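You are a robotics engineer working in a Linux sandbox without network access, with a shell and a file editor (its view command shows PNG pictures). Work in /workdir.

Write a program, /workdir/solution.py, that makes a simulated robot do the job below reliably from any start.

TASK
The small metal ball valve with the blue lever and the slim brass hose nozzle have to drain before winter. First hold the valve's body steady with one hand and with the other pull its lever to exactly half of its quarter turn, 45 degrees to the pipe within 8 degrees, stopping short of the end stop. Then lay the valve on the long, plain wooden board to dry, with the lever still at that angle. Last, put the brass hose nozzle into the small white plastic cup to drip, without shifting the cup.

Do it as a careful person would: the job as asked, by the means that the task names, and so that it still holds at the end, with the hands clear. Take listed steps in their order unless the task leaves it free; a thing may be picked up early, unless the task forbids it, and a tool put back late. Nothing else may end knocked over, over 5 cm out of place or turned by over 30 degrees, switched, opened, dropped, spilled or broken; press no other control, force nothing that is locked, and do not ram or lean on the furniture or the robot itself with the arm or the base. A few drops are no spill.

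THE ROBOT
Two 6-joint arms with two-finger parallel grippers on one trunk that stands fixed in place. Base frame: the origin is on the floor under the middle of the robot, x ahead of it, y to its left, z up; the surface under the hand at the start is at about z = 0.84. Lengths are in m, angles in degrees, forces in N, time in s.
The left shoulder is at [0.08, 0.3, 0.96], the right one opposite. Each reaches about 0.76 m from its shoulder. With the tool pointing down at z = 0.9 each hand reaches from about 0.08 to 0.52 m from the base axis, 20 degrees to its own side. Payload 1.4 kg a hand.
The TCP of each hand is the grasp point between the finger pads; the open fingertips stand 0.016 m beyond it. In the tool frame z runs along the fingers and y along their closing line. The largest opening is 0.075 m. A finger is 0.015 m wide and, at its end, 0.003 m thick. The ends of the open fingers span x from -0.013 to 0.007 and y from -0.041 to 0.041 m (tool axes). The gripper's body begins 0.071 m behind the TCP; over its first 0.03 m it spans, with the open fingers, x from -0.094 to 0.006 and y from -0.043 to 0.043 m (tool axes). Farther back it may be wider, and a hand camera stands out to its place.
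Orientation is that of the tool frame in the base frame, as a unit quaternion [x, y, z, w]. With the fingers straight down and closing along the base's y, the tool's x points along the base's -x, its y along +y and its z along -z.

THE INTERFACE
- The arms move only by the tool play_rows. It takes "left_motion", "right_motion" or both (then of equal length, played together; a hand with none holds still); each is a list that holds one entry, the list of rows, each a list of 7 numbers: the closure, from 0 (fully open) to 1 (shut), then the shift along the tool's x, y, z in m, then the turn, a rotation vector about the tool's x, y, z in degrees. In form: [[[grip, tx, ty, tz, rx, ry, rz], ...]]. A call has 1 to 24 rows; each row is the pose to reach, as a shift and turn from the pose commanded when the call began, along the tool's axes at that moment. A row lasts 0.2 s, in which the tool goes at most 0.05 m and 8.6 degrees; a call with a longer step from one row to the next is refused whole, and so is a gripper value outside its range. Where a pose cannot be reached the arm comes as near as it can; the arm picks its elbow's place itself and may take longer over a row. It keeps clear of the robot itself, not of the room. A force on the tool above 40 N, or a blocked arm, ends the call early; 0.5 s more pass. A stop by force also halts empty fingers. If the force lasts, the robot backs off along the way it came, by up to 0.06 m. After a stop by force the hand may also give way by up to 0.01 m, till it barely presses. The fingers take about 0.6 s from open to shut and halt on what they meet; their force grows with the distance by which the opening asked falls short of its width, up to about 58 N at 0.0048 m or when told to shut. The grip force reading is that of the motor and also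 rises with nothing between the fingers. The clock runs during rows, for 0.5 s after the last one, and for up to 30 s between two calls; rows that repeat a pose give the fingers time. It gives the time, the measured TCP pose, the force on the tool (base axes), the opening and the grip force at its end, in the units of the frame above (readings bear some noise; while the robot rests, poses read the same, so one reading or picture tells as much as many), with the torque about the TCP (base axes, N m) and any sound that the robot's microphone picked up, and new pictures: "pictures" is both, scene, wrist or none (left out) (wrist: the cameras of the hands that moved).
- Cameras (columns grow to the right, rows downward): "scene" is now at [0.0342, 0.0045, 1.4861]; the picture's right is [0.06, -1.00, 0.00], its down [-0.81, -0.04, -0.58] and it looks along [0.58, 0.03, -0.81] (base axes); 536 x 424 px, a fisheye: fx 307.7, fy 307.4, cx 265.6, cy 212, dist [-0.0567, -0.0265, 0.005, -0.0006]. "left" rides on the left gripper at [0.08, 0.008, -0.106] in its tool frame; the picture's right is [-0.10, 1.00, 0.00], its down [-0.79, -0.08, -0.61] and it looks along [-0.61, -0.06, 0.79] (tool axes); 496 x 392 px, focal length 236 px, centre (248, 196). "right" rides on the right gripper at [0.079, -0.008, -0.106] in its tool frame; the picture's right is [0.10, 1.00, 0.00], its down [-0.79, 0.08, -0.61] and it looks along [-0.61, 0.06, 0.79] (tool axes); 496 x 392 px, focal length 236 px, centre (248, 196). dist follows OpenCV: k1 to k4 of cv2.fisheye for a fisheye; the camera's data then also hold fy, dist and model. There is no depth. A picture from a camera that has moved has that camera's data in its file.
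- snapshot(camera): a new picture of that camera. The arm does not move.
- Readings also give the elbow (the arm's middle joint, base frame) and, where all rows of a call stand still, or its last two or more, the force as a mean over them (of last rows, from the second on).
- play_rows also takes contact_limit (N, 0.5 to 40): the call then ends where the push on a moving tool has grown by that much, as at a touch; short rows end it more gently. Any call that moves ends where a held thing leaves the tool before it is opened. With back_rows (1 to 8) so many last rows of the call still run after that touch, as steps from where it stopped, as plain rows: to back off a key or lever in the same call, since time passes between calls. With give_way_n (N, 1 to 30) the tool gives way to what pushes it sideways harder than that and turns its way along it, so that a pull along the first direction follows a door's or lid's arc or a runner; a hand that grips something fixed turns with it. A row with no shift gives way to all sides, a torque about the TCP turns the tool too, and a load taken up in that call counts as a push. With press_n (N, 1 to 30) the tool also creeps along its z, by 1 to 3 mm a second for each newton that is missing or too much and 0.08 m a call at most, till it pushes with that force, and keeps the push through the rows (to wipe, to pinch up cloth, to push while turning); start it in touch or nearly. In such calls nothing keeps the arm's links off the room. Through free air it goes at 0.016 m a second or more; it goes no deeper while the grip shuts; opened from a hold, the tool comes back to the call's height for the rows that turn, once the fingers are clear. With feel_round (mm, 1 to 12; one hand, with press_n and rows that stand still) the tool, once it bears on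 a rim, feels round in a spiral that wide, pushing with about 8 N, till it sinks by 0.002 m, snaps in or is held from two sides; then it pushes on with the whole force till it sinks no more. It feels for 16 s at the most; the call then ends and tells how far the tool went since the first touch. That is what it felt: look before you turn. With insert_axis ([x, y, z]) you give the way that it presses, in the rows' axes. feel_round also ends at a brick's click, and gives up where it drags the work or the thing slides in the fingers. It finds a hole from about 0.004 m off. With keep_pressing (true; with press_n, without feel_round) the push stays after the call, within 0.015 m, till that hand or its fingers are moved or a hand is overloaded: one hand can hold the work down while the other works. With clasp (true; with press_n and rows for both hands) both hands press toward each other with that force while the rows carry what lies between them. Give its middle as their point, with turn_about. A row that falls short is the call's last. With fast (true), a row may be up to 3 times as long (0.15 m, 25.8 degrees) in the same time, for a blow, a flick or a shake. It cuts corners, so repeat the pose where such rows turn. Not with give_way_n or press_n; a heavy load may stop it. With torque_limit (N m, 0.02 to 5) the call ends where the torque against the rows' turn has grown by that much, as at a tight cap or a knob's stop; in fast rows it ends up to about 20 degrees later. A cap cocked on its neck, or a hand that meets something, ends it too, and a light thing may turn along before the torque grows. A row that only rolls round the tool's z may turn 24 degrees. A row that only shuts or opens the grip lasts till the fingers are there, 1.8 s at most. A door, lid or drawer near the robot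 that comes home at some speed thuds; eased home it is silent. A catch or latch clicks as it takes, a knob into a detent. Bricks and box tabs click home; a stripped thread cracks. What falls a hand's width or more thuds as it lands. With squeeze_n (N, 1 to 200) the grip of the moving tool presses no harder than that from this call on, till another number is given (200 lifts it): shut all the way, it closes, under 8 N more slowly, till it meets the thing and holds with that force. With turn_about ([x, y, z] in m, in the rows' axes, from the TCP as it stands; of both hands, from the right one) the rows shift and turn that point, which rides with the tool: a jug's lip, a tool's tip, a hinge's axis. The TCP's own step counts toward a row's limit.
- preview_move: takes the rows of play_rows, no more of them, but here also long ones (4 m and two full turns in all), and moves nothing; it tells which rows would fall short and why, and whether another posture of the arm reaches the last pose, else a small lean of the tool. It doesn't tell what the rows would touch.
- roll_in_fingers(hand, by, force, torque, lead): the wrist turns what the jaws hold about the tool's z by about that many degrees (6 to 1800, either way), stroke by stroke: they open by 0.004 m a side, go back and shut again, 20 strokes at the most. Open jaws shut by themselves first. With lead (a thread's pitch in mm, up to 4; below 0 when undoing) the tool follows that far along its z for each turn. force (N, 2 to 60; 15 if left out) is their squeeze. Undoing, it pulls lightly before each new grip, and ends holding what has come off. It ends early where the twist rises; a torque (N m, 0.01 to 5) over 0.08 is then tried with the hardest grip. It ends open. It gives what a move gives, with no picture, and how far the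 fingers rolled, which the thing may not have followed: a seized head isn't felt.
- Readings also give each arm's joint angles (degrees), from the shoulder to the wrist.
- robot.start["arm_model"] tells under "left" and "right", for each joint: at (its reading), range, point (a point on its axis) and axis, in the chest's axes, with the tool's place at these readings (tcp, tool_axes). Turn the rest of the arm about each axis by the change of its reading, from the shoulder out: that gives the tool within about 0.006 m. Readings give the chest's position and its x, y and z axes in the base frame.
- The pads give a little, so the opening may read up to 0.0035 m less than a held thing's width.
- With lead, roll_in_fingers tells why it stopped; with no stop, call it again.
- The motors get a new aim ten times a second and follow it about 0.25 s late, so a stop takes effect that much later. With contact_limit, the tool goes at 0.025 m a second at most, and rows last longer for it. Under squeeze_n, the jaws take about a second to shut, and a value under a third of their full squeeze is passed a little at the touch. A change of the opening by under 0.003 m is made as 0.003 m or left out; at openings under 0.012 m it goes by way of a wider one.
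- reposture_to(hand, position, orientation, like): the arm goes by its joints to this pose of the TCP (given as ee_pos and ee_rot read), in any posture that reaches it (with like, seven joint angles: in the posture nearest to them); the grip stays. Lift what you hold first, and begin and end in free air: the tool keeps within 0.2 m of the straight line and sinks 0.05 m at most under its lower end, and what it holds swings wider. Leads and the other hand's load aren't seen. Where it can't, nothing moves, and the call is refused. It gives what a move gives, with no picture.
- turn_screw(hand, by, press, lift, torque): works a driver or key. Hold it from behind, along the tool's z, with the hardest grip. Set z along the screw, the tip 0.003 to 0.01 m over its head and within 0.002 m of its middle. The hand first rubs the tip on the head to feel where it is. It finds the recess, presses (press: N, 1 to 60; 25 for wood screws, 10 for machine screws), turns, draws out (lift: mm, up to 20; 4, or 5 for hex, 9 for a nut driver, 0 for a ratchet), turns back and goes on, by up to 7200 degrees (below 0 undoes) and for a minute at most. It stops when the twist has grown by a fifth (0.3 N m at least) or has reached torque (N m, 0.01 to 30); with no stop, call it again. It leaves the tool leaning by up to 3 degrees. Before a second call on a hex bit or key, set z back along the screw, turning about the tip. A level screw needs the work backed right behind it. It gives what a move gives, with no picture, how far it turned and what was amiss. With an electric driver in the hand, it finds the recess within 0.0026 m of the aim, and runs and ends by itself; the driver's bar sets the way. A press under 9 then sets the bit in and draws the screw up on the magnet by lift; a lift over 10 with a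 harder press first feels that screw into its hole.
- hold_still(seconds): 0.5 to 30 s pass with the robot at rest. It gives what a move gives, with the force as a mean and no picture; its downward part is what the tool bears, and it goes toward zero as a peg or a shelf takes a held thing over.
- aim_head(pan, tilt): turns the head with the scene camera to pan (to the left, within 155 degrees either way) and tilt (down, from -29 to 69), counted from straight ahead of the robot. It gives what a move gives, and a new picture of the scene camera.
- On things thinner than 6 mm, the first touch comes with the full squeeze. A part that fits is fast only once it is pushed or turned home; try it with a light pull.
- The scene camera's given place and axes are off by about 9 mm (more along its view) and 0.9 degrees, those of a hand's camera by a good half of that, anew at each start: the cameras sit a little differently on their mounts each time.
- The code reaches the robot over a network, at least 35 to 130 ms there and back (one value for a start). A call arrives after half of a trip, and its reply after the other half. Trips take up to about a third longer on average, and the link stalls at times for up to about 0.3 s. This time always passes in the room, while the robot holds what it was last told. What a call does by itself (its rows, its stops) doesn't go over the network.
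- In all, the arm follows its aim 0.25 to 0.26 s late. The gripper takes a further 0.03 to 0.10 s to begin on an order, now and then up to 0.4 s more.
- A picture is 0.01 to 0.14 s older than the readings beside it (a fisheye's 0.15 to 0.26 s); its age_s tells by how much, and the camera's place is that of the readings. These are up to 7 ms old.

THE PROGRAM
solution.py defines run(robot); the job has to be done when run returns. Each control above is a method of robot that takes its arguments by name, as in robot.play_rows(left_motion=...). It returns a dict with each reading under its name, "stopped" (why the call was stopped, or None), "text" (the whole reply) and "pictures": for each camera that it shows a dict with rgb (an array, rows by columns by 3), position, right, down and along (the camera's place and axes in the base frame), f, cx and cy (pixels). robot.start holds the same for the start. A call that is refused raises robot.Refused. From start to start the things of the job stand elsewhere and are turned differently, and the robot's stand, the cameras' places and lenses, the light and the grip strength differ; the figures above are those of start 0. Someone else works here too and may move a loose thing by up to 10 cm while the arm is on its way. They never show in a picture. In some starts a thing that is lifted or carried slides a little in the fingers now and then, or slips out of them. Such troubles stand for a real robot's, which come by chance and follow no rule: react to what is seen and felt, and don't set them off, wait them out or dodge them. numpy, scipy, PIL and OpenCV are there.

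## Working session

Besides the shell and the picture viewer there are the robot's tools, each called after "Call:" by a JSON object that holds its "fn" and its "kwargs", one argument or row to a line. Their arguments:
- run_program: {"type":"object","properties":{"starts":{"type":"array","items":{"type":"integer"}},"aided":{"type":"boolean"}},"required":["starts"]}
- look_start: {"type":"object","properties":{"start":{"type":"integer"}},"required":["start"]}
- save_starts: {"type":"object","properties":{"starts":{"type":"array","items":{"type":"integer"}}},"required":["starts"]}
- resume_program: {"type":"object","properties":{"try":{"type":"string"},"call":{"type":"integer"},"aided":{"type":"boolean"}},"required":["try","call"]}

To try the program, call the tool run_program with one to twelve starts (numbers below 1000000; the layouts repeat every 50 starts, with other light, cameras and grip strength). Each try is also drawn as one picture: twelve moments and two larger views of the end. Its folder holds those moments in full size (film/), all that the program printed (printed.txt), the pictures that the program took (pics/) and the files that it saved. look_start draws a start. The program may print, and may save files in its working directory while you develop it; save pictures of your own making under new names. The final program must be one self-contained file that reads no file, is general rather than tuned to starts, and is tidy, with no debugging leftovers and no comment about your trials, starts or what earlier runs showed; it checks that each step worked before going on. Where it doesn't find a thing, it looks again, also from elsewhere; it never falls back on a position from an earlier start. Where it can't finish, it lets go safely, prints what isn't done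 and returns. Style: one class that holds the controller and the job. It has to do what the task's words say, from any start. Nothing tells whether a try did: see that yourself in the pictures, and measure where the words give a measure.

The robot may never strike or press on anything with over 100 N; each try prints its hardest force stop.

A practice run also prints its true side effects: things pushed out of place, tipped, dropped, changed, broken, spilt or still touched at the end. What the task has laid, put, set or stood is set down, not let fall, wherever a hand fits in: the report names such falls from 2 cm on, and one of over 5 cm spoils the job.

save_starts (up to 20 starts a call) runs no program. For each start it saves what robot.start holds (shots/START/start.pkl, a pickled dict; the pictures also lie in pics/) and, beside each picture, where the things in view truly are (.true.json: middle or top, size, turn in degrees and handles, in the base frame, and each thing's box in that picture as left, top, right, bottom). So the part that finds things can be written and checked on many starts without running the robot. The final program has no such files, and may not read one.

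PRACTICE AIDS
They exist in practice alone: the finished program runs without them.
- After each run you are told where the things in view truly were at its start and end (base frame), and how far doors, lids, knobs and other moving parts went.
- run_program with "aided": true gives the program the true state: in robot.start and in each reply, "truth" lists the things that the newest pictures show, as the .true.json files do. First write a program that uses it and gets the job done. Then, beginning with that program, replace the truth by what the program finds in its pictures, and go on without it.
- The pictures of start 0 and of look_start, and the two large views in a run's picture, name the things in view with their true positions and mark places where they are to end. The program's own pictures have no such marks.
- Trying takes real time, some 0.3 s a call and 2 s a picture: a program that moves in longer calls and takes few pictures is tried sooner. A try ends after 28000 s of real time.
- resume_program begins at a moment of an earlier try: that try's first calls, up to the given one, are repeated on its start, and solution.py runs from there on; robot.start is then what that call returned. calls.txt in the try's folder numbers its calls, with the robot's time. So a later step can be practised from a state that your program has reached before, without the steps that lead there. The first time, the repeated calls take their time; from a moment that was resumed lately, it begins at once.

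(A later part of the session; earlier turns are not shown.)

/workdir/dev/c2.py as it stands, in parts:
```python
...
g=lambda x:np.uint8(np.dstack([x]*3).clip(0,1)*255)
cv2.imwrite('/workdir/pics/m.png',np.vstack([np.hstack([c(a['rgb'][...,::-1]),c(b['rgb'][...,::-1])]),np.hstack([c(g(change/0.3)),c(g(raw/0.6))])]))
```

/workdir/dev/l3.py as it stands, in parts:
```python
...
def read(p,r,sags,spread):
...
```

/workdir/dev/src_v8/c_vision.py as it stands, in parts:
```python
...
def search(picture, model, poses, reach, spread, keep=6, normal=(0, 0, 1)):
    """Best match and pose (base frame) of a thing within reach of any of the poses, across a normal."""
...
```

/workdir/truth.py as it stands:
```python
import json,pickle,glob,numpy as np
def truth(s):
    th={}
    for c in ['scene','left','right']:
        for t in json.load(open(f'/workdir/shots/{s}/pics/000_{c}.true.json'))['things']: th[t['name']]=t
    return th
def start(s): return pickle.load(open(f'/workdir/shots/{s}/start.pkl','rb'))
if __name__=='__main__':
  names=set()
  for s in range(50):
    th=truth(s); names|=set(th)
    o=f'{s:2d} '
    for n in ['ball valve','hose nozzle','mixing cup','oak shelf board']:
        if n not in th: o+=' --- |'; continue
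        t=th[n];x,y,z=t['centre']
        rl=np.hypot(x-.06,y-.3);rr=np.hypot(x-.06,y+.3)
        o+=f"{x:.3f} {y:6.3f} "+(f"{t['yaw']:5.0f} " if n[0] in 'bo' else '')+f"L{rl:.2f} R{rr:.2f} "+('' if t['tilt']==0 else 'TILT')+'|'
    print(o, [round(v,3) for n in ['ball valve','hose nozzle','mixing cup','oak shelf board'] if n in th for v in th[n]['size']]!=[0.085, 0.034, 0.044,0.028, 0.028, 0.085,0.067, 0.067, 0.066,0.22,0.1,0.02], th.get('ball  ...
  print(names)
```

```bash
cd /workdir && ls runs/045_start542/pics | grep png | tr '\n' ' '; echo; awk '{printf "%s:%s:%s ", $1,$2,substr($4,1,4)}' runs/045_start542/calls.txt | fold -w 200; echo; cat dev/full.py | head -30
```

```text
000_left.png 000_right.png 000_scene.png 002_left.png 004_left.png 008_right.png 010_right.png 013_scene.png 014_scene.png 017_right.png 019_right.png 024_right.png 027_right.png 032_right.png 035_right.png 052_scene.png 053_scene.png 056_right.png 058_right.png 063_right.png 067_right.png 073_right.png 081_scene.png 082_scene.png 086_left.png 091_right.png 094_right.png 096_right.png 098_right.png 110_scene.png 111_scene.png 115_left.png 121_right.png 124_right.png 127_right.png 132_right.png 156_scene.png 157_scene.png 161_right.png 166_left.png 168_left.png 170_left.png 174_left.png 180_scene.png 181_scene.png 185_right.png 189_left.png 192_left.png 194_left.png 197_left.png 220_scene.png 221_scene.png 223_right.png 227_right.png 229_right.png 233_right.png 236_right.png 256_scene.png 257_scene.png 258_scene.png 259_scene.png 260_scene.png 261_scene.png 264_left.png 269_right.png 274_right.png 276_right.png 278_right.png 282_right.png 303_scene.png 304_scene.png 306_right.png 308_right.png 310_right.png 313_right.png 318_right.png 325_left.png 327_left.png 331_left.png 334_left.png 342_left.png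 344_left.png 350_right.png 363_scene.png 364_scene.png 365_scene.png 366_scene.png 367_scene.png 368_scene.png 370_right.png 372_right.png 378_right.png 382_right.png 388_right.png 390_right.png 391_right.png 393_right.png 398_scene.png 413_scene.png 414_scene.png 
1:2.2:play 2:2.3:snap 3:3.9:play 4:4.0:snap 5:6.7:play 6:9.0:play 7:9.1:snap 8:10.6:play 9:10.7:snap 10:13.4:play 11:14.9:aim_ 12:15.0:snap 13:25.4:play 14:25.6:snap 15:27.3:play 16:27.5:snap 17:28.8:
play 18:29.7:play 19:30.6:play 20:30.7:snap 21:31.8:play 22:32.7:play 23:32.8:snap 24:37.8:play 25:39.2:play 26:41.4:play 27:41.5:snap 28:46.4:play 29:46.5:snap 30:47.7:play 31:48.6:play 32:50.0:play 
33:51.3:play 34:52.3:play 35:53.5:play 36:54.5:play 37:55.6:play 38:56.4:play 39:58.1:play 40:59.8:play 41:62.0:play 42:67.5:play 43:68.6:aim_ 44:68.8:snap 45:74.1:play 46:74.2:snap 47:77.3:play 48:77
.4:snap 49:78.8:play 50:79.6:play 51:80.5:play 52:80.6:snap 53:81.8:play 54:82.6:play 55:83.5:play 56:83.6:snap 57:84.5:play 58:89.2:play 59:90.7:play 60:92.7:play 61:92.8:snap 62:95.6:play 63:96.8:ho
ld 64:98.4:play 65:101.3:play 66:105.1:play 67:106.3:aim_ 68:106.4:snap 69:124.3:play 70:126.5:play 71:126.6:snap 72:134.2:play 73:136.3:play 74:140.2:play 75:140.3:snap 76:142.2:play 77:142.4:snap 78
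:143.7:play 79:143.9:snap 80:145.0:play 81:145.2:snap 82:146.1:play 83:149.1:play 84:151.1:play 85:153.1:play 86:155.3:play 87:156.4:hold 88:158.1:play 89:160.3:play 90:164.4:play 91:165.6:aim_ 92:165
.8:snap 93:183.6:play 94:185.6:play 95:185.8:snap 96:193.6:play 97:195.6:play 98:201.1:play 99:203.4:play 100:203.5:snap 101:205.3:play 102:205.5:snap 103:206.9:play 104:207.7:play 105:207.8:snap 106:
209.0:play 107:210.1:play 108:210.9:play 109:211.8:play 110:211.9:snap 111:212.9:play 112:213.7:play 113:216.6:play 114:218.0:play 115:220.1:play 116:227.8:play 117:233.3:play 118:234.1:play 119:235.0
:play 120:236.4:play 121:237.7:play 122:238.7:play 123:239.8:play 124:240.8:play 125:241.9:play 126:242.7:play 127:244.4:play 128:246.1:play 129:248.3:play 130:252.8:play 131:253.9:aim_ 132:254.1:snap
 133:269.7:play 134:271.5:play 135:271.6:snap 136:279.2:play 137:281.0:play 138:285.8:play 139:285.9:snap 140:288.5:play 141:288.6:snap 142:289.9:play 143:290.1:snap 144:291.2:play 145:292.1:play 146:
292.9:play 147:293.1:snap 148:294.3:hold 149:295.7:play 150:298.0:play 151:302.8:play 152:304.0:aim_ 153:304.1:snap 154:324.5:play 155:326.2:play 156:326.3:snap 157:333.9:play 158:335.8:play 159:340.5
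:play 160:340.6:snap 161:342.2:play 162:342.3:snap 163:343.7:play 164:343.9:snap 165:345.0:play 166:345.9:play 167:346.1:snap 168:347.0:play 169:347.8:play 170:351.1:play 171:352.5:play 172:354.7:play
 173:359.3:play 174:360.2:play 175:361.6:play 176:362.9:play 177:364.1:play 178:365.2:play 179:366.2:play 180:367.3:play 181:368.4:play 182:369.4:play 183:370.2:play 184:371.9:play 185:373.6:play 186:
375.8:play 187:381.1:play 188:382.3:aim_ 189:382.4:snap 190:397.7:play 191:397.8:snap 192:404.8:play 193:409.7:play 194:409.8:snap 195:412.4:play 196:412.5:snap 197:413.8:play 198:414.7:play 199:415.5
:play 200:415.6:snap 201:416.8:play 202:417.6:play 203:417.8:snap 204:422.7:play 205:424.1:play 206:426.2:play 207:435.6:play 208:439.9:play 209:441.0:play 210:442.4:play 211:443.7:play 212:444.8:play
 213:445.8:play 214:446.9:play 215:447.9:play 216:448.8:play 217:450.2:play 218:452.1:play 219:454.3:play 220:458.4:play 221:459.5:aim_ 222:459.7:snap 223:472.0:aim_ 224:472.1:snap 225:473.6:aim_ 226:
473.8:snap 227:480.3:play 228:481.6:play 229:481.7:snap 230:489.5:play 231:490.8:play 232:496.3:play 233:497.3:play 234:497.5:snap 235:505.4:play 236:506.4:play 237:510.4:play 238:510.5:snap 239:512.4
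:play 240:512.5:snap 241:513.9:play 242:514.0:snap 243:515.4:play 244:516.3:play 245:517.1:play 246:517.3:snap 247:518.2:play 248:519.1:play 249:520.1:play 250:521.8:play 251:523.8:play 252:530.0:play
 253:531.2:play 254:532.7:play 255:533.9:play 256:535.0:play 257:536.0:play 258:537.1:play 259:538.1:play 260:539.2:play 261:540.0:play 262:541.7:play 263:543.4:play 264:545.6:play 265:549.3:play 266:
550.6:aim_ 267:550.7:snap 268:555.3:play 269:555.5:snap 270:557.3:play 271:557.4:snap 272:558.7:play 273:558.9:snap 274:560.0:play 275:560.9:play 276:561.0:snap 277:562.0:play 278:566.9:play 279:568.3
:play 280:570.3:play 281:570.5:snap 282:576.6:play 283:577.4:play 284:578.3:play 285:582.8:play 286:584.0:play 287:584.2:snap 288:588.1:play 289:588.3:snap 290:589.5:play 291:590.7:play 292:591.5:play
 293:591.7:snap 294:592.8:play 295:593.7:play 296:593.8:snap 297:594.8:play 298:595.6:play 299:597.3:play 300:602.1:play 301:603.8:play 302:605.2:play 303:607.9:play 304:608.0:snap 305:611.4:play 306:
611.5:snap 307:613.2:play 308:618.7:play 309:619.5:play 310:624.8:play 311:624.9:snap 312:626.3:play 313:627.8:play 314:629.0:play 315:630.1:play 316:631.1:play 317:632.2:play 318:633.2:play 319:634.1
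:play 320:635.8:play 321:637.4:play 322:639.7:play 323:643.9:play 324:645.1:aim_ 325:645.2:snap 326:651.2:aim_ 327:651.4:snap 328:653.4:aim_ 329:653.5:snap 330:658.9:play 331:659.1:snap 332:661.4:play
 333:661.6:snap 334:662.9:play 335:663.8:play 336:664.6:play 337:665.5:play 338:666.3:play 339:666.5:snap 340:668.0:play 341:669.1:play 342:670.0:play 343:670.1:snap 344:671.0:play 345:671.9:play 346:
674.9:play 347:676.4:play 348:678.4:play 349:678.6:snap 350:681.5:play 351:681.6:snap 352:681.9:snap 353:684.9:play 354:685.0:snap 355:687.1:play 356:688.0:play 357:688.9:play 358:689.0:snap 359:691.1
:play 360:692.0:play 361:693.4:play 362:694.7:play 363:696.0:play 364:697.0:play 365:698.0:play 366:699.1:play 367:700.2:play 368:701.0:play 369:702.5:play 370:704.1:play 371:705.4:play 372:710.7:play
 373:711.8:aim_ 374:712.0:snap 
# python3 dev/full.py run idx... -> whole pictures with the fit
import sys; sys.argv=sys.argv; exec(open('/workdir/dev/fits.py').read().split("if __name__")[0])
t=[]
for a in sys.argv[1:]:
    if '_' in a: R=load(a); run=a; continue
    r=R[int(a)]; p=pic(r); M=shape(r['name'],r['lever'] if r['name']=='valve' else 0)
    im=p['rgb'].copy(); im[...,1][~r['free']]//=2; im=np.ascontiguousarray(im)
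    for q in outline(p,M,inv(p['pose'])@r['pose'])[1]: cv2.circle(im,(int(q[0]),int(q[1])),0,(255,0,255),-1)
    if r['poses'] is not None:
        for q in outline(p,M,inv(p['pose'])@r['poses'][len(r['poses'])//2])[1]: cv2.circle(im,(int(q[0]),int(q[1])),0,(0,255,0),-1)
    im=cv2.resize(im,(536,424)); cv2.putText(im,f"{run} {a} {r['score']:.2f}",(3,15),0,.5,(255,0,0),1,16); t.append(im[...,::-1])
sheet(t,3)
```

```bash
cd /workdir && cat > dev/mont.py <<'E'
# python3 dev/mont.py run cols scale name... (scene pictures are cropped)
import sys, cv2, numpy as np
run, cols, sc = sys.argv[1], int(sys.argv[2]), float(sys.argv[3]); t=[]
import glob
for n in sys.argv[4:]:
    f=glob.glob(f'/workdir/runs/{run}/pics/{int(n):03d}_*.png')[0]; im=cv2.imread(f)
    if 'scene' in f: im=im[200:380,150:378]
    im=cv2.resize(im,(int(496*sc),int(392*sc)),interpolation=cv2.INTER_CUBIC); cv2.putText(im,f.split('/')[-1][:-4],(3,15),0,.5,(0,0,255),1,16); t.append(im)
while len(t)%cols: t.append(t[0]*0)
cv2.imwrite('/workdir/pics/m.png',np.vstack([np.hstack(t[i:i+cols]) for i in range(0,len(t),cols)]))
E
python3 dev/mont.py 045_start542 4 0.75 14 53 82 111 157 181 221 257 304 364 398 414
```

```text
(no output)
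```

View /workdir/pics/m.png

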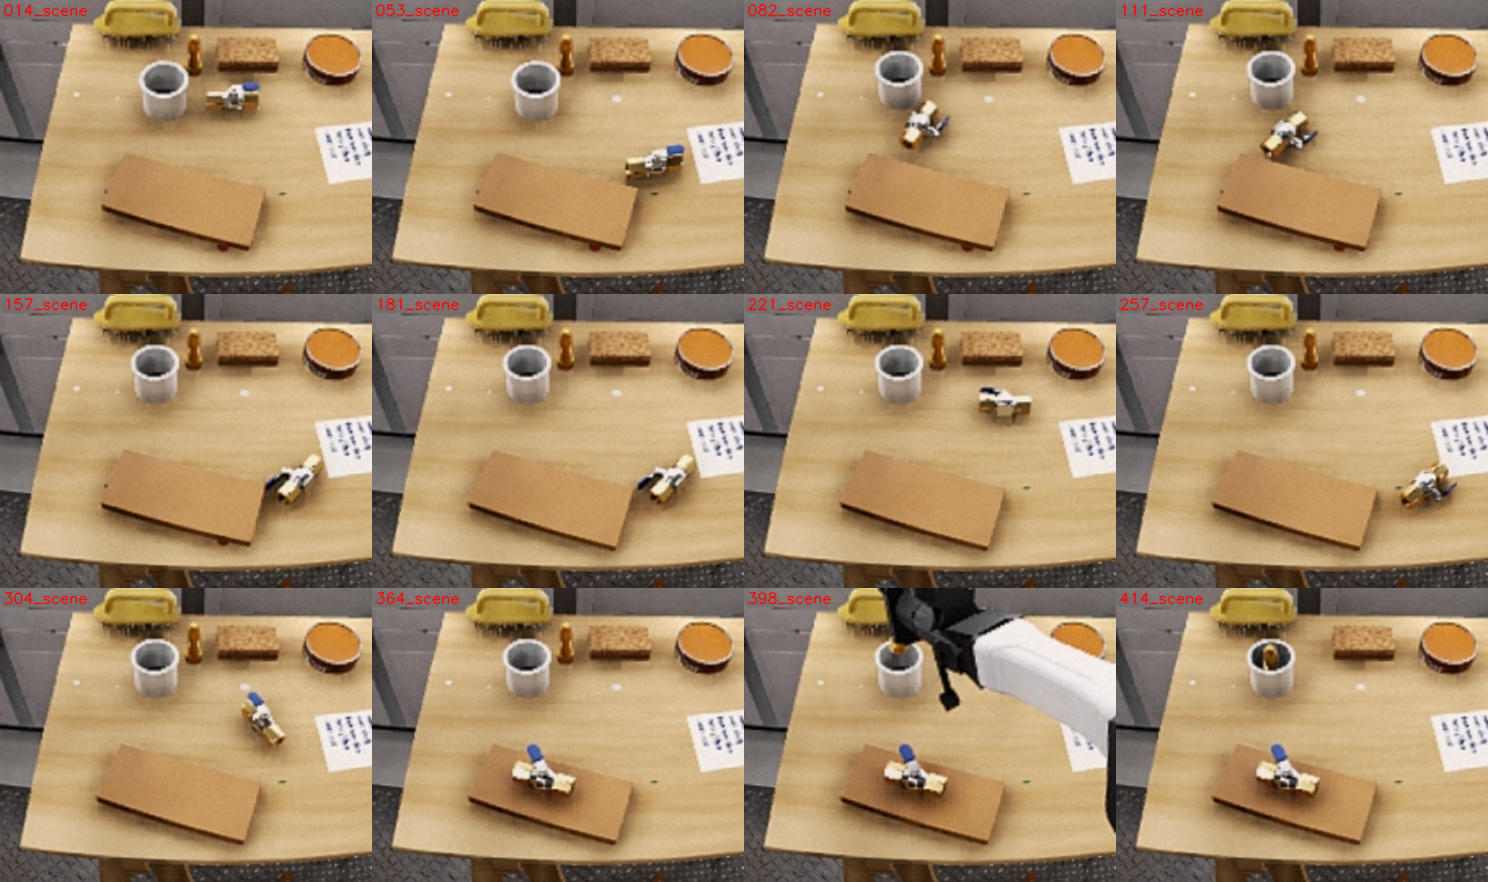

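```bash
cd /workdir && ls runs/045_start534/pics | grep png | tr '\n' ' '; echo; grep -c hold runs/045_start5*/calls.txt; grep hold runs/045_start534/calls.txt; python3 dev/mont.py 045_start534 4 0.75 $(ls runs/045_start534/pics | grep scene.png | cut -c1-3 | sed 's/^0*//' | awk 'NF && ($1-p>3){print $1} {p=$1}')
```

```text
000_left.png 000_right.png 000_scene.png 002_left.png 004_left.png 008_right.png 010_right.png 013_scene.png 014_scene.png 017_right.png 019_right.png 021_right.png 025_right.png 032_right.png 036_right.png 053_scene.png 054_scene.png 057_right.png 059_right.png 062_right.png 066_right.png 071_right.png 078_left.png 080_left.png 086_left.png 088_left.png 096_left.png 099_left.png 105_right.png 124_scene.png 125_scene.png 126_scene.png 127_scene.png 128_scene.png 129_scene.png 131_left.png 137_scene.png 138_scene.png 139_scene.png 140_scene.png 141_scene.png 142_scene.png 143_scene.png 144_scene.png 147_left.png 152_left.png 154_left.png 157_left.png 163_scene.png 164_scene.png 165_scene.png 166_scene.png 168_left.png 174_scene.png 175_scene.png 176_scene.png 177_scene.png 178_scene.png 179_scene.png 180_scene.png 181_scene.png 184_left.png 189_left.png 191_left.png 193_left.png 197_left.png 215_scene.png 216_scene.png 217_scene.png 218_scene.png 220_left.png 222_left.png 227_left.png 230_left.png 235_left.png 237_left.png 238_left.png 240_left.png 243_scene.png 262_scene.png 263_scene.png 
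runs/045_start532/calls.txt:0
runs/045_start533/calls.txt:0
runs/045_start534/calls.txt:4
runs/045_start535/calls.txt:1
runs/045_start536/calls.txt:2
runs/045_start537/calls.txt:1
runs/045_start538/calls.txt:0
runs/045_start539/calls.txt:2
runs/045_start540/calls.txt:2
runs/045_start541/calls.txt:0
runs/045_start542/calls.txt:3
runs/045_start543/calls.txt:0
110 186.4 s hold_still
134 228.3 s hold_still
144 246.1 s hold_still
174 299.6 s hold_still
```

View /workdir/pics/m.png

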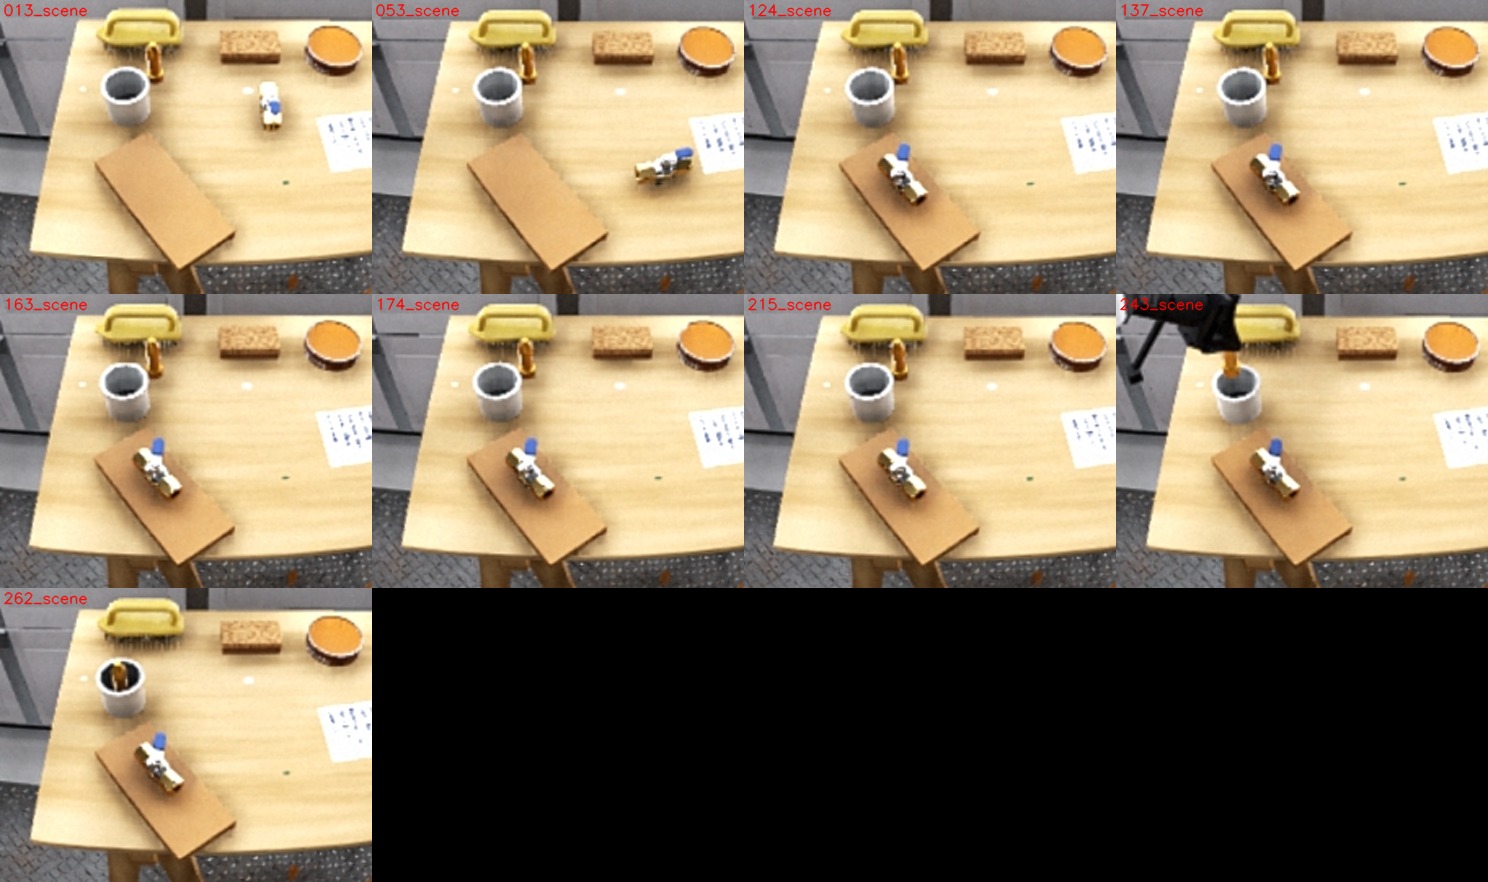

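```bash
cd /workdir && python3 dev/mont.py 045_start534 4 0.75 131 147 152 154 157 168 184 189 191 193 197 220 222 227 230 235; awk '$1>=105{printf "%s:%s:%s ", $1,$2,substr($4,1,4)}' runs/045_start534/calls.txt | fold -w 200; echo; grep -n "^ *!" runs/046_start*/log.txt | cut -c1-200; python3 dev/sum.py 046
```

```text
105:176.1:snap 106:178.0:aim_ 107:178.1:snap 108:184.6:play 109:184.7:snap 110:186.4:hold 111:187.8:play 112:190.1:play 113:193.9:play 114:195.1:aim_ 115:195.2:snap 116:197.2:aim_ 117:197.3:snap 118:2
00.8:aim_ 119:201.0:snap 120:202.8:aim_ 121:202.9:snap 122:208.7:play 123:210.4:play 124:210.5:snap 125:216.9:play 126:218.6:play 127:222.3:play 128:222.4:snap 129:224.6:play 130:224.9:snap 131:226.0:
play 132:226.9:play 133:227.0:snap 134:228.3:hold 135:229.7:play 136:232.0:play 137:235.8:play 138:237.2:aim_ 139:237.3:snap 140:239.2:aim_ 141:239.4:snap 142:244.2:play 143:244.3:snap 144:246.1:hold 
145:247.5:play 146:249.8:play 147:253.5:play 148:254.6:aim_ 149:254.8:snap 150:256.7:aim_ 151:256.8:snap 152:260.5:aim_ 153:260.6:snap 154:262.4:aim_ 155:262.6:snap 156:268.4:play 157:270.1:play 158:2
70.2:snap 159:276.6:play 160:278.2:play 161:282.1:play 162:282.3:snap 163:284.5:play 164:284.7:snap 165:286.0:play 166:286.1:snap 167:287.2:play 168:288.3:play 169:289.2:play 170:289.3:snap 171:294.4:
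play 172:295.8:play 173:298.4:play 174:299.6:hold 175:300.8:play 176:301.9:play 177:302.9:play 178:304.0:play 179:305.1:play 180:306.1:play 181:307.0:play 182:308.6:play 183:310.3:play 184:312.5:play 
185:316.7:play 186:318.0:aim_ 187:318.1:snap 188:319.9:aim_ 189:320.1:snap 190:324.9:play 191:325.1:snap 192:327.8:play 193:327.9:snap 194:329.6:play 195:330.5:play 196:331.4:play 197:332.2:play 198:3
32.4:snap 199:333.3:play 200:334.2:play 201:334.3:snap 202:339.4:play 203:340.8:play 204:342.9:play 205:343.1:snap 206:348.6:play 207:348.7:snap 208:349.0:snap 209:350.7:play 210:350.9:snap 211:352.2:
play 212:353.0:play 213:353.2:snap 214:355.4:play 215:356.2:play 216:357.1:play 217:357.9:play 218:359.4:play 219:360.8:play 220:362.3:play 221:363.3:play 222:364.4:play 223:365.4:play 224:366.5:play 
225:367.5:play 226:368.4:play 227:370.0:play 228:371.5:play 229:372.9:play 230:377.2:play 231:378.4:aim_ 232:378.5:snap 
runs/046_start534/log.txt:43:      ! drain_valve/pick/take: RuntimeError('the valve slipped')
runs/046_start540/log.txt:34:      ! drain_valve/pick/take: RuntimeError('the valve is not where it was')
046_start534 Done. cup 1
   take:v,r,c3.00,o75,- ~~ STOP stopped in row 7 (rig 
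   !43 pick/take: the valve slipped
   rel(z0.863 t3) take:v,r,c3.00,o75,- h[28 1 20|44 w26] h[27 -1 20|44 w26] rel(z0.863 t3) take:v,r,c0.16,o75,D h[-30 0 17|32 w26] L0/0.0 L44/44.8 h[-32 0 17|40 w26] rel(z0.883 t4) take:n,l,c0.29,o75,D h[2 0 60|53 w18] h[2 0 62|54 w17] rel(z0.887 t1)
046_start540 Done. cup 3
   take:v,r,c3.00,o75,- 
   !34 pick/take: the valve is not where it was
   take:v,r,c1.40,o75,D h[-29 0 37|16 w25] ~joint 4 at its end  L-1/0.0 L0/0.0 L44/44.4 h[-32 0 36|34 w25] rel(z0.884 t5) take:n,r,c3.39,o75,- h[2 1 67|59 w15] h[3 1 68|58 w15] rel(z0.884 t5) take:n,l,c1.10,o75,D h[-2 0 56|68 w18] h[-16 7 59|74 w18] rel(z0.893 t1)
046_start541 Done. cup 0
   take:v,r,c3.00,o75,- h[33 1 20|38 w26] h[32 1 20|37 w26] rel(z0.864 t9) take:v,r,c0.52,o75,D ~~ STOP stopped in row 4 (rig h[-34 0 19|25 w26] L0/0.0 L43/42.5 h[-33 0 18|25 w26] rel(z0.884 t7) take:n,l,c0.64,o52,D h[1 -1 66|53 w16] h[2 -3 66|50 w16] rel(z0.887 t2)
046_start542 Done. cup 0
   take:v,r,c3.46,o75,- h[30 0 20|46 w26] h[30 0 20|47 w26] rel(z0.864 t7) take:v,r,c1.14,o75,D h[-27 0 21|25 w26] L1/0.0 L44/44.7 h[-28 0 21|25 w26] rel(z0.885 t9) take:n,r,c1.17,o52,D h[-1 -1 64|61 w17] h[0 0 64|58 w17] rel(z0.888 t5)
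```

View /workdir/pics/m.png

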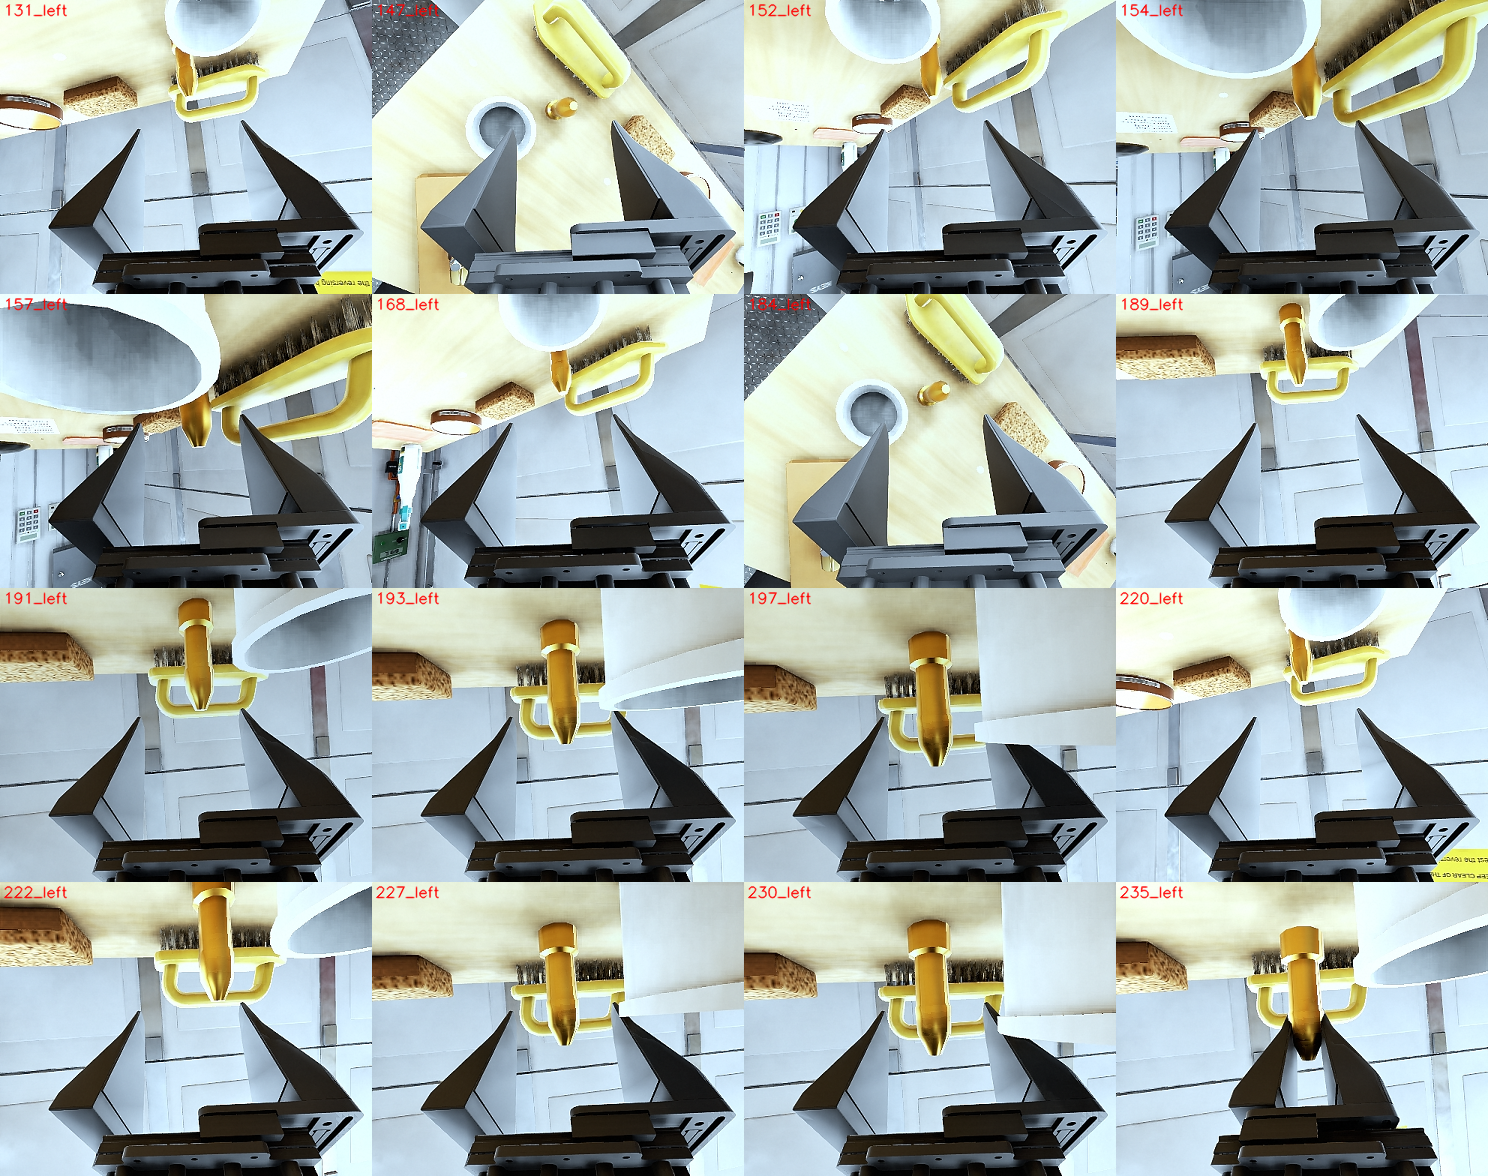

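```bash
cd /workdir && ls dev && cat > dev/post.py <<'E'
import glob,re,numpy as np
for d in sorted(glob.glob('runs/04[0-6]_start*')):
    try: L=open(d+'/log.txt').read()
    except: continue
    g=lambda n: np.array(eval(re.search(r'TRUE %s \((\[.*?\])'%n,L).group(1)))
    try: cup,noz=g('mixing cup'),g('hose nozzle')
    except: continue
    P=re.findall(r'choose_posture \[(-?\d+) (-?\d+) (-?\d+)\|(.*?)\]',L)
    if P:
        p=np.array(P[0][:3],float)/1000
        print(d[5:],P[0],'cup %d noz %d'%(1000*np.linalg.norm((p-cup)[:2]),1000*np.linalg.norm((p-noz)[:2])), 'cup-noz %d'%(1000*np.linalg.norm((cup-noz)[:2])))
E
python3 dev/post.py; for d in runs/03[0-9]_start* runs/04[0-6]_start*; do [ -f $d/log.txt ] && grep -h "^ *!" $d/log.txt; done | sed 's/^ *//' | sort | uniq -c | sort -rn | head -40
```

```text
b1.py
b2.py
b3.py
b4.py
b5.py
b6.py
build.sh
c1.py
c2.py
c3.py
c4.py
c5.py
c6.py
clean_v8.py
cupset.py
cupstat.py
cupvar.py
cupvar2.py
cupvar3.py
cupvar4.py
dbg.py
driftstat.py
drop.py
e1.py
e10.py
e2.py
e3.py
e4.py
e5.py
e6.py
e7.py
e8.py
e9.py
edit.py
entrystat.py
ev.py
ev2.sh
f1.py
f5.py
f6.py
fits.py
full.py
g1.py
g2.py
g3.py
g4.py
h1.py
hs.py
j1.py
j2.py
k1.py
k2.py
keep.py
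l1.py
l2.py
l3.py
lagstat.py
lay.py
lib0.py
mont.py
n1.py
n10.py
n2.py
n3.py
n4.py
n5.py
n6.py
n7.py
n8.py
n9.py
nozg.pkl
only_nozzle.py
only_valve.py
p1.py
piv.pkl
piv.py
r1.py
s1.py
s2.py
slipstat.py
src_v1
src_v2
src_v3
src_v4
src_v5
src_v6
src_v7
src_v8
sum.py
t1.py
t2.py
t3.py
t4.py
t5.py
tip_valve.py
v1.py
v2.py
v3.py
vis0.py
zoomcup.py
040_start25 ('541', '63', '928', '86 -11 -79') cup 206 noz 195 cup-noz 106
040_start39 ('450', '120', '922', '99 -13 -60') cup 171 noz 112 cup-noz 201
040_start45 ('451', '4', '916', '102 -14 -64') cup 185 noz 188 cup-noz 198
040_start46 ('539', '53', '933', '85 -16 -78') cup 141 noz 143 cup-noz 137
040_start47 ('563', '58', '989', '85 -15 -89') cup 151 noz 167 cup-noz 302
040_start48 ('523', '26', '981', '88 -6 -79') cup 138 noz 175 cup-noz 190
040_start49 ('490', '120', '961', '94 -14 -74') cup 115 noz 120 cup-noz 125
040_start63 ('568', '88', '946', '121 -9 -76') cup 169 noz 145 cup-noz 111
041_start113 ('546', '26', '927', '79 -17 -82') cup 227 noz 176 cup-noz 111
041_start125 ('568', '100', '952', '120 -11 -80') cup 162 noz 166 cup-noz 106
041_start148 ('464', '39', '930', '93 -8 -67') cup 169 noz 235 cup-noz 190
041_start75 ('538', '55', '932', '87 -11 -76') cup 214 noz 199 cup-noz 106
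041_start94 ('570', '43', '940', '101 -11 -82') cup 110 noz 119 cup-noz 223
041_start98 ('487', '47', '955', '86 -9 -76') cup 146 noz 216 cup-noz 190
042_start150 ('459', '67', '920', '99 -12 -61') cup 128 noz 127 cup-noz 108
042_start151 ('534', '-8', '953', '81 -9 -84') cup 118 noz 179 cup-noz 110
042_start152 ('467', '91', '912', '104 -15 -63') cup 235 noz 129 cup-noz 128
042_start153 ('505', '-31', '986', '98 -6 -80') cup 280 noz 163 cup-noz 124
042_start154 ('485', '27', '919', '113 -15 -68') cup 139 noz 287 cup-noz 206
042_start155 ('535', '85', '960', '124 -9 -72') cup 145 noz 113 cup-noz 122
042_start156 ('490', '-1', '916', '109 -14 -71') cup 156 noz 143 cup-noz 135
042_start157 ('564', '119', '951', '117 -15 -88') cup 86 noz 97 cup-noz 183
042_start158 ('463', '67', '916', '118 -16 -68') cup 161 noz 180 cup-noz 90
042_start159 ('490', '120', '961', '94 -14 -74') cup 156 noz 117 cup-noz 122
042_start163 ('566', '91', '944', '126 -13 -83') cup 169 noz 147 cup-noz 111
042_start175 ('570', '120', '957', '116 -12 -82') cup 150 noz 166 cup-noz 106
043_start160 ('507', '104', '929', '108 -17 -71') cup 117 noz 195 cup-noz 91
043_start161 ('512', '-6', '975', '106 -8 -80') cup 159 noz 147 cup-noz 129
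043_start162 ('542', '99', '951', '125 -9 -73') cup 112 noz 122 cup-noz 150
043_start164 ('529', '82', '923', '108 -10 -68') cup 126 noz 121 cup-noz 205
043_start165 ('457', '-17', '938', '101 -14 -71') cup 187 noz 131 cup-noz 74
043_start166 ('521', '-4', '955', '77 -11 -82') cup 127 noz 123 cup-noz 104
043_start167 ('524', '63', '924', '100 -11 -73') cup 136 noz 144 cup-noz 172
043_start168 ('518', '-12', '975', '107 -5 -78') cup 141 noz 215 cup-noz 120
043_start169 ('511', '35', '932', '85 -10 -76') cup 115 noz 109 cup-noz 200
043_start170 ('530', '35', '967', '119 -6 -74') cup 165 noz 160 cup-noz 230
043_start171 ('528', '63', '934', '84 -16 -77') cup 180 noz 109 cup-noz 150
043_start172 ('530', '36', '936', '75 -11 -81') cup 171 noz 125 cup-noz 97
044_start173 ('536', '75', '930', '79 -10 -75') cup 85 noz 117 cup-noz 134
044_start174 ('549', '62', '965', '108 -7 -78') cup 138 noz 169 cup-noz 248
044_start176 ('569', '100', '971', '118 -4 -75') cup 50 noz 60 cup-noz 109
044_start177 ('462', '-18', '962', '76 -10 -76') cup 108 noz 205 cup-noz 149
044_start178 ('537', '120', '942', '121 -12 -70') cup 115 noz 79 cup-noz 134
044_start179 ('499', '70', '957', '82 -15 -77') cup 96 noz 115 cup-noz 167
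044_start180 ('570', '37', '944', '106 -10 -82') cup 139 noz 139 cup-noz 248
044_start181 ('510', '1', '977', '106 -5 -74') cup 129 noz 152 cup-noz 100
044_start201 ('521', '15', '958', '88 -8 -79') cup 112 noz 188 cup-noz 110
044_start216 ('477', '10', '935', '98 -14 -72') cup 150 noz 167 cup-noz 104
046_start534 ('493', '-40', '972', '95 -8 -80') cup 163 noz 173 cup-noz 84
046_start540 ('542', '87', '918', '79 -16 -76') cup 141 noz 259 cup-noz 253
046_start541 ('520', '75', '934', '78 -13 -77') cup 148 noz 111 cup-noz 102
046_start542 ('468', '-49', '943', '86 -13 -77') cup 147 noz 198 cup-noz 91
     19 ! drain_nozzle/pick/find: RuntimeError('the nozzle is not where it was')
     15 ! drain_valve/pick/take: RuntimeError('the valve is not where it was')
     15 ! drain_nozzle/pick: RuntimeError('the nozzle is out of reach')
     13 ! drain_nozzle/survey: RuntimeError('the nozzle is not in sight')
     12 ! drain_valve/pick: RuntimeError('the valve slipped')
     12 ! drain_nozzle/stand_nozzle: RuntimeError('the nozzle slipped')
     11 ! drain_nozzle/pick/take: RuntimeError('the nozzle slipped')
      8 ! drain_valve/travel: RuntimeError('the valve slipped')
      8 ! drain_valve/pick/take: RuntimeError('the valve slipped')
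      8 ! drain_nozzle: RuntimeError('the nozzle slipped')
      7 ! drain_valve/pick: RuntimeError('the valve is out of reach')
      7 ! drain_nozzle/pick/take: RuntimeError('the fingers missed the nozzle')
      4 ! drain_valve/set_lever/present_valve/travel: RuntimeError('the right arm does not get where it should')
      4 ! drain_nozzle/stand_nozzle: RuntimeError('the nozzle does not go into the cup')
      4 ! drain_nozzle/pick/take: RuntimeError('the nozzle is not where it was')
      3 ! drain_valve/pick/take: RuntimeError('the fingers missed the valve')
      3 ! drain_valve/pick/take/settle: RuntimeError('a move was stopped: stopped in row 1 (right hand): the force on the tool passed its limit at 44 N (the readings are from after the stop); the commanded pose is now the measured one')
      3 ! drain_valve/pick/find: RuntimeError('the valve is not where it was')
      3 ! drain_nozzle/pick/take/settle: RuntimeError('a move was stopped: stopped in row 2 (left hand): the force on the tool passed its limit at 40 N (the readings are from after the stop); the commanded pose is now the measured one')
      2 ! recover/travel: RuntimeError('the valve slipped')
      2 ! recover/lower: RuntimeError('the valve does not come down')
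      2 ! recover/grip: RuntimeError('a move was stopped: stopped in row 4 (right hand): the arm was blocked; the commanded pose is now the measured one')
      2 ! drain_valve/pick/take: RuntimeError('the hand does not get to the valve')
      2 ! drain_valve/pick/take/settle: RuntimeError('a move was stopped: stopped in row 3 (right hand): the force on the tool passed its limit at 40 N (the readings are from after the stop); the commanded pose is now the measured one')
      2 ! drain_valve/pick/nudge: RuntimeError('the valve is not where it was')
      2 ! drain_valve/lay_valve: RuntimeError('the valve is not on the board')
      2 ! drain_nozzle/stand_nozzle/find_cup: RuntimeError('the cup is not where it was')
      2 ! drain_nozzle/stand_nozzle/find_cup/travel: RuntimeError('the nozzle slipped')
      2 ! drain_nozzle/pick/take/settle: RuntimeError('a move was stopped: stopped in row 2 (right hand): the arm was blocked (hand on something outside); the commanded pose is now the measured one')
      1 ! recover/grip: RuntimeError('a move was stopped: stopped in row 3 (right hand): the force on the tool passed its limit at 40 N (the readings are from after the stop); the commanded pose is now the measured one')
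      1 ! drain_valve/survey/travel: RuntimeError('the valve slipped')
      1 ! drain_valve/settle: RuntimeError('the valve slipped')
      1 ! drain_valve/set_lever/present_valve/travel: RuntimeError('a move was stopped: stopped in row 17 (right hand): the arm was blocked (forearm on something outside); the commanded pose is now the measured one')
      1 ! drain_valve/pick/take/settle: RuntimeError('a move was stopped: stopped in row 2 (right hand): the force on the tool passed its limit at 49 N (the readings are from after the stop); the commanded pose is now the measured one')
      1 ! drain_valve/pick/take/settle: RuntimeError('a move was stopped: stopped in row 2 (right hand): the force on the tool passed its limit at 40 N (the readings are from after the stop); the commanded pose is now the measured one')
      1 ! drain_valve/pick/take/settle: RuntimeError('a move was stopped: stopped in row 1 (right hand): the force on the tool passed its limit at 42 N (the readings are from after the stop); the commanded pose is now the measured one')
      1 ! drain_valve/pick/take/settle: RuntimeError('a move was stopped: stopped in row 1 (right hand): the force on the tool passed its limit at 40 N (the readings are from after the stop); the commanded pose is now the measured one')
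      1 ! drain_valve/lay_valve/set_down/lower: RuntimeError('nothing is there to bear the valve')
      1 ! drain_nozzle: RuntimeError('the nozzle is not in the cup')
      1 ! drain_nozzle/survey/travel: RuntimeError('a move was stopped: stopped in row 5 (left hand): the force on the tool passed its limit at 95 N (the readings are from after the stop); the commanded pose is now the measured one')
```

```bash
cd /workdir && head -40 dev/lay.py; echo ------; head -40 dev/p1.py; echo -----; cat dev/lib0.py | head -30; echo ----; head -30 dev/fits.py; cat dev/edit.py; nproc; ls runs/04*/rec.pkl | wc -l; ls runs/03*/rec.pkl | wc -l
```

```text
import sys; sys.path.insert(0,'/workdir')
from truth import *
import cv2
tiles=[]
for s in range(50):
    th=truth(s); im=np.full((190,190,3),255,np.uint8); k=300
    P=lambda p:(int((0.34-p[1])*k*16),int((0.88-p[0])*k*16))
    for n,t in th.items():
        if 'centre' not in t or 'size' not in t: continue
        c=np.array(t['centre'][:2]); a=np.radians(t.get('yaw',0) or 0); u=np.array([np.cos(a),np.sin(a)]); v=np.array([-u[1],u[0]])
        if t['centre'][2]<.8 or t['size'][0]>.5: continue
        col={'ball valve':(200,0,0),'hose nozzle':(0,140,255),'mixing cup':(0,160,0),'oak shelf board':(40,80,140)}.get(n,(170,170,170))
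        if n in('hose nozzle','mixing cup'): cv2.circle(im,P(c),int(t['size'][0]/2*k*16),col,-1,16,4)
        else: cv2.polylines(im,[np.array([P(c+i*u*t['size'][0]/2+j*v*t['size'][1]/2) for i,j in((1,1),(1,-1),(-1,-1),(-1,1))])],True,col,1,16,4)
        if n=='ball valve': cv2.line(im,P(c),P(c+u*.045),(255,0,0),3,16,4); d=c-[.06,-.3]; lab=f"{s} r{np.hypot(*d):.2f} f{(t['yaw']-np.degrees(np.arctan2(d[1],d[0]))+180)%360-180:.0f}"
    cv2.putText(im,lab,(3,183),0,.45,(0,0,0),1,16); cv2.rectangle(im,(0,0),(189,189),(0,0,0)); tiles.append(im)
tiles+=[tiles[0]*0]*6
cv2.imwrite('pics/m.png',np.vstack([np.hstack(tiles[i:i+8]) for i in range(0,56,8)]))
th=truth(0)
for n,t in th.items(): print(n,{k:v for k,v in t.items() if k not in('name','box')})
------
import sys,time; sys.path.insert(0,'/workdir')
from truth import *
for f in ('a_head','b_shapes','c_vision','d_arm','e_job'): exec(open(f'/workdir/src/{f}.py').read())
N={'valve':'ball valve','nozzle':'hose nozzle','cup':'mixing cup','board':'oak shelf board'}
class R: pass
def job(s):
    r=R(); r.start=start(s); j=Job(r); th=truth(s)
    j.things={k:shift(*th[n]['centre'][:2],.84)@turn('z',th[n]['yaw'] if k in('valve','board') else 0) for k,n in N.items()}
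    j.overview=prepare(r.start['pictures']['scene']); j.reading=dict(r.start); return j
def desc(j,o):
    g=j.things[o.name]@o.pose; z=g[:3,2]
    return f"{o.cost:.1f} {o.hand[0]} {'D' if o.direct else '-'} h{bearing(z):.0f} t{np.degrees(np.arccos(-z[2])):.0f} o{o.opening*1000:.0f} cl{j.clearance(o.hand,g,o.opening,(o.name,))*1000:.0f}"
def hold(j,o):
    j.reading[o.hand+'_ee_pos']=(j.things[o.name]@o.pose)[:3,3]; j.reading[o.hand+"_gripper_width"]=.025; j.load=o; o.level=0; del j.things[o.name]
def plan(j,name):
    out=''; j.detour=3
    for k in range(4):
        o=j.choose_grasp(name,j.things[name]); out+=desc(j,o); hold(j,o)
        if o.direct: break
        j.detour+=3; sp=j.choose_spot(); j.things[name]=j.grounded(name,sp); j.load=None; out+=f" >{sp[0,3]:.2f},{sp[1,3]:.2f}> "
    if name=='valve' and o.direct:
        H=j.choose_posture(); out+=f" H{H[:3,3].round(2).tolist()}{Rotation.from_matrix(H[:3,:3]).as_euler('ZYX',degrees=True).round().astype(int).tolist()}".replace(', ',',')
        j.things['valve']=j.choose_rest(); j.entry_costs.clear()
    elif o.direct: out+=f" e{j.choose_entry(o.hand,o.hold)[0]:.1f}"
    j.load=None
    return out
if __name__=='__main__':
  for s in map(int,sys.argv[1:]):
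    j=job(s); t0=time.time(); out=f'{s:2d} '+plan(j,'valve')+' | '; keep=dict(j.things); out+=plan(j,'nozzle')+f' {time.time()-t0:.0f}s'
    t0=time.time(); j.things=keep; j.things['nozzle']=keep['nozzle']@turn('z',s*77)@fallen('nozzle',0)[0]
    print(out,'\n     lying:',plan(j,'nozzle'),f'{time.time()-t0:.0f}s',flush=True)
-----
import numpy as np, cv2, pickle
from scipy.spatial.transform import Rotation as Rot

SIDE = {"left": 1.0, "right": -1.0}
LIM = np.array([[-140,140],[-88,118],[2,175],[-88,88],[-88,88],[-118,118]],float)
def ik(hand, p, R):
    """p (...,3), R (...,3,3) -> joints (az, q2, q3, q4, lateral, roll) in deg, reach margin in m"""
    p=np.asarray(p,float); R=np.asarray(R,float)
    x,z=R[...,0],R[...,2]
    w=p-0.1663*z-0.044*x-np.array([0.06,0.3*SIDE[hand],0.96])
    az=np.arctan2(w[...,1],w[...,0])
    o=np.stack([np.cos(az),np.sin(az),0*az],-1); s=np.stack([-np.sin(az),np.cos(az),0*az],-1)
    lat=np.arcsin(np.clip((z*s).sum(-1),-1,1))
    pitch=np.arctan2((z*o).sum(-1),z[...,2])%(2*np.pi)
    r=np.hypot(w[...,0],w[...,1])-0.02-0.074*np.sin(pitch); h=w[...,2]-0.074*np.cos(pitch)
    d=np.hypot(r,h); a,b=0.264,0.2522
    bend=np.arccos(np.clip((d*d-a*a-b*b)/(2*a*b),-1,1))
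    q2=np.arctan2(r,h)-np.arctan2(b*np.sin(bend),a+b*np.cos(bend))
    q3=bend+np.radians(13.75); q4=pitch-q2-q3
    x0=o*np.cos(pitch)[...,None]-np.array([0,0,1.])*np.sin(pitch)[...,None]
    y0=np.cross(z,x0)
    roll=np.arctan2((x*y0).sum(-1),(x*x0).sum(-1))
    return np.degrees(np.stack([az,q2,q3,q4,lat,roll],-1)), a+b-d
def margin(hand,p,R):
    q,m=ik(hand,p,R)
    return np.minimum(q-LIM[:,0],LIM[:,1]-q).min(-1), m
def tool(yaw,tilt=0,roll=0):
    """fingers down, leaning outward by tilt toward heading yaw, then rolled about own z"""
    return (Rot.from_euler('z',yaw,degrees=True)*Rot.from_euler('y',180-tilt,degrees=True)*Rot.from_euler('z',roll,degrees=True)).as_matrix()

----
# python3 dev/fits.py run idx... -> overlay montage
import sys,pickle,glob; sys.path.insert(0,'/workdir')
for f in ('a_head','b_shapes','c_vision'): exec(open(f'/workdir/src/{f}.py').read())
def load(run): return pickle.load(open(glob.glob(f'/workdir/runs/*{run}*')[0]+'/rec.pkl','rb'))
def pic(r):
    p=prepare(r['pic']); p['pose']=r['pic']['pose']; p['free']=r['free'].astype(np.float32); return p
def tile(r,label,pose=None,W=380,H=380):
    p=pic(r); M=shape(r['name'],r['lever'] if r['name']=='valve' else 0); T=inv(p['pose'])@(r['pose'] if pose is None else pose)
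    u=outline(p,M,T)[1]; c=(u.min(0)+u.max(0))/2; k=min(5,W/max(60,1.5*np.ptp(u,axis=0).max())); k=max(k,.8)
    c=c.clip([W/k/3,H/k/3],[p['rgb'].shape[1]-W/k/3,p['rgb'].shape[0]-H/k/3])
    A=np.array([[k,0,W/2-k*c[0]],[0,k,H/2-k*c[1]]]); rgb=p['rgb'].copy(); rgb[...,1][~r['free']]//=2; rgb[...,1][~r['free']]+=40
    im=cv2.warpAffine(rgb,A,(W,H),flags=cv2.INTER_CUBIC)
    for q in u*k+A[:,2]: cv2.circle(im,(int(q[0]*16),int(q[1]*16)),16,(255,0,255),-1,cv2.LINE_AA,4)
    cv2.putText(im,label,(3,15),0,.5,(255,0,0),1,16); return im[...,::-1]
def sheet(t,cols=4):
    cols=min(cols,len(t)); t+=[t[0]*0]*(-len(t)%cols); cv2.imwrite('/workdir/pics/m.png',np.vstack([np.hstack(t[i:i+cols]) for i in range(0,len(t),cols)]))
if __name__=='__main__':
    t=[]
    for a in sys.argv[1:]:
        if '_' in a: R=load(a); run=a
        else: t.append(tile(R[int(a)],f"{run} {a} {R[int(a)]['score']:.2f}"))
    sheet(t)
import re
def sub(path, old, new, count=1):
    p='/workdir/src/'+path; s=open(p).read()
    assert old in s, old[:60]
    open(p,'w').write(s.replace(old,new,count))
def method(name, text, path='e_job.py', indent='    '):
    """replace a whole def"""
    p='/workdir/src/'+path; s=open(p).read()
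    m=re.search(r'^%sdef %s\(.*?(?=^\n*%s(def |# ---|@)|^\n*(def |class |# ---)|\Z)'%(indent,name,indent), s, re.S|re.M)
    assert m, name
    open(p,'w').write(s[:m.start()]+text.strip('\n')+'\n'+s[m.end():] if text else s[:m.start()]+s[m.end():].lstrip('\n'))
2
48
28
```

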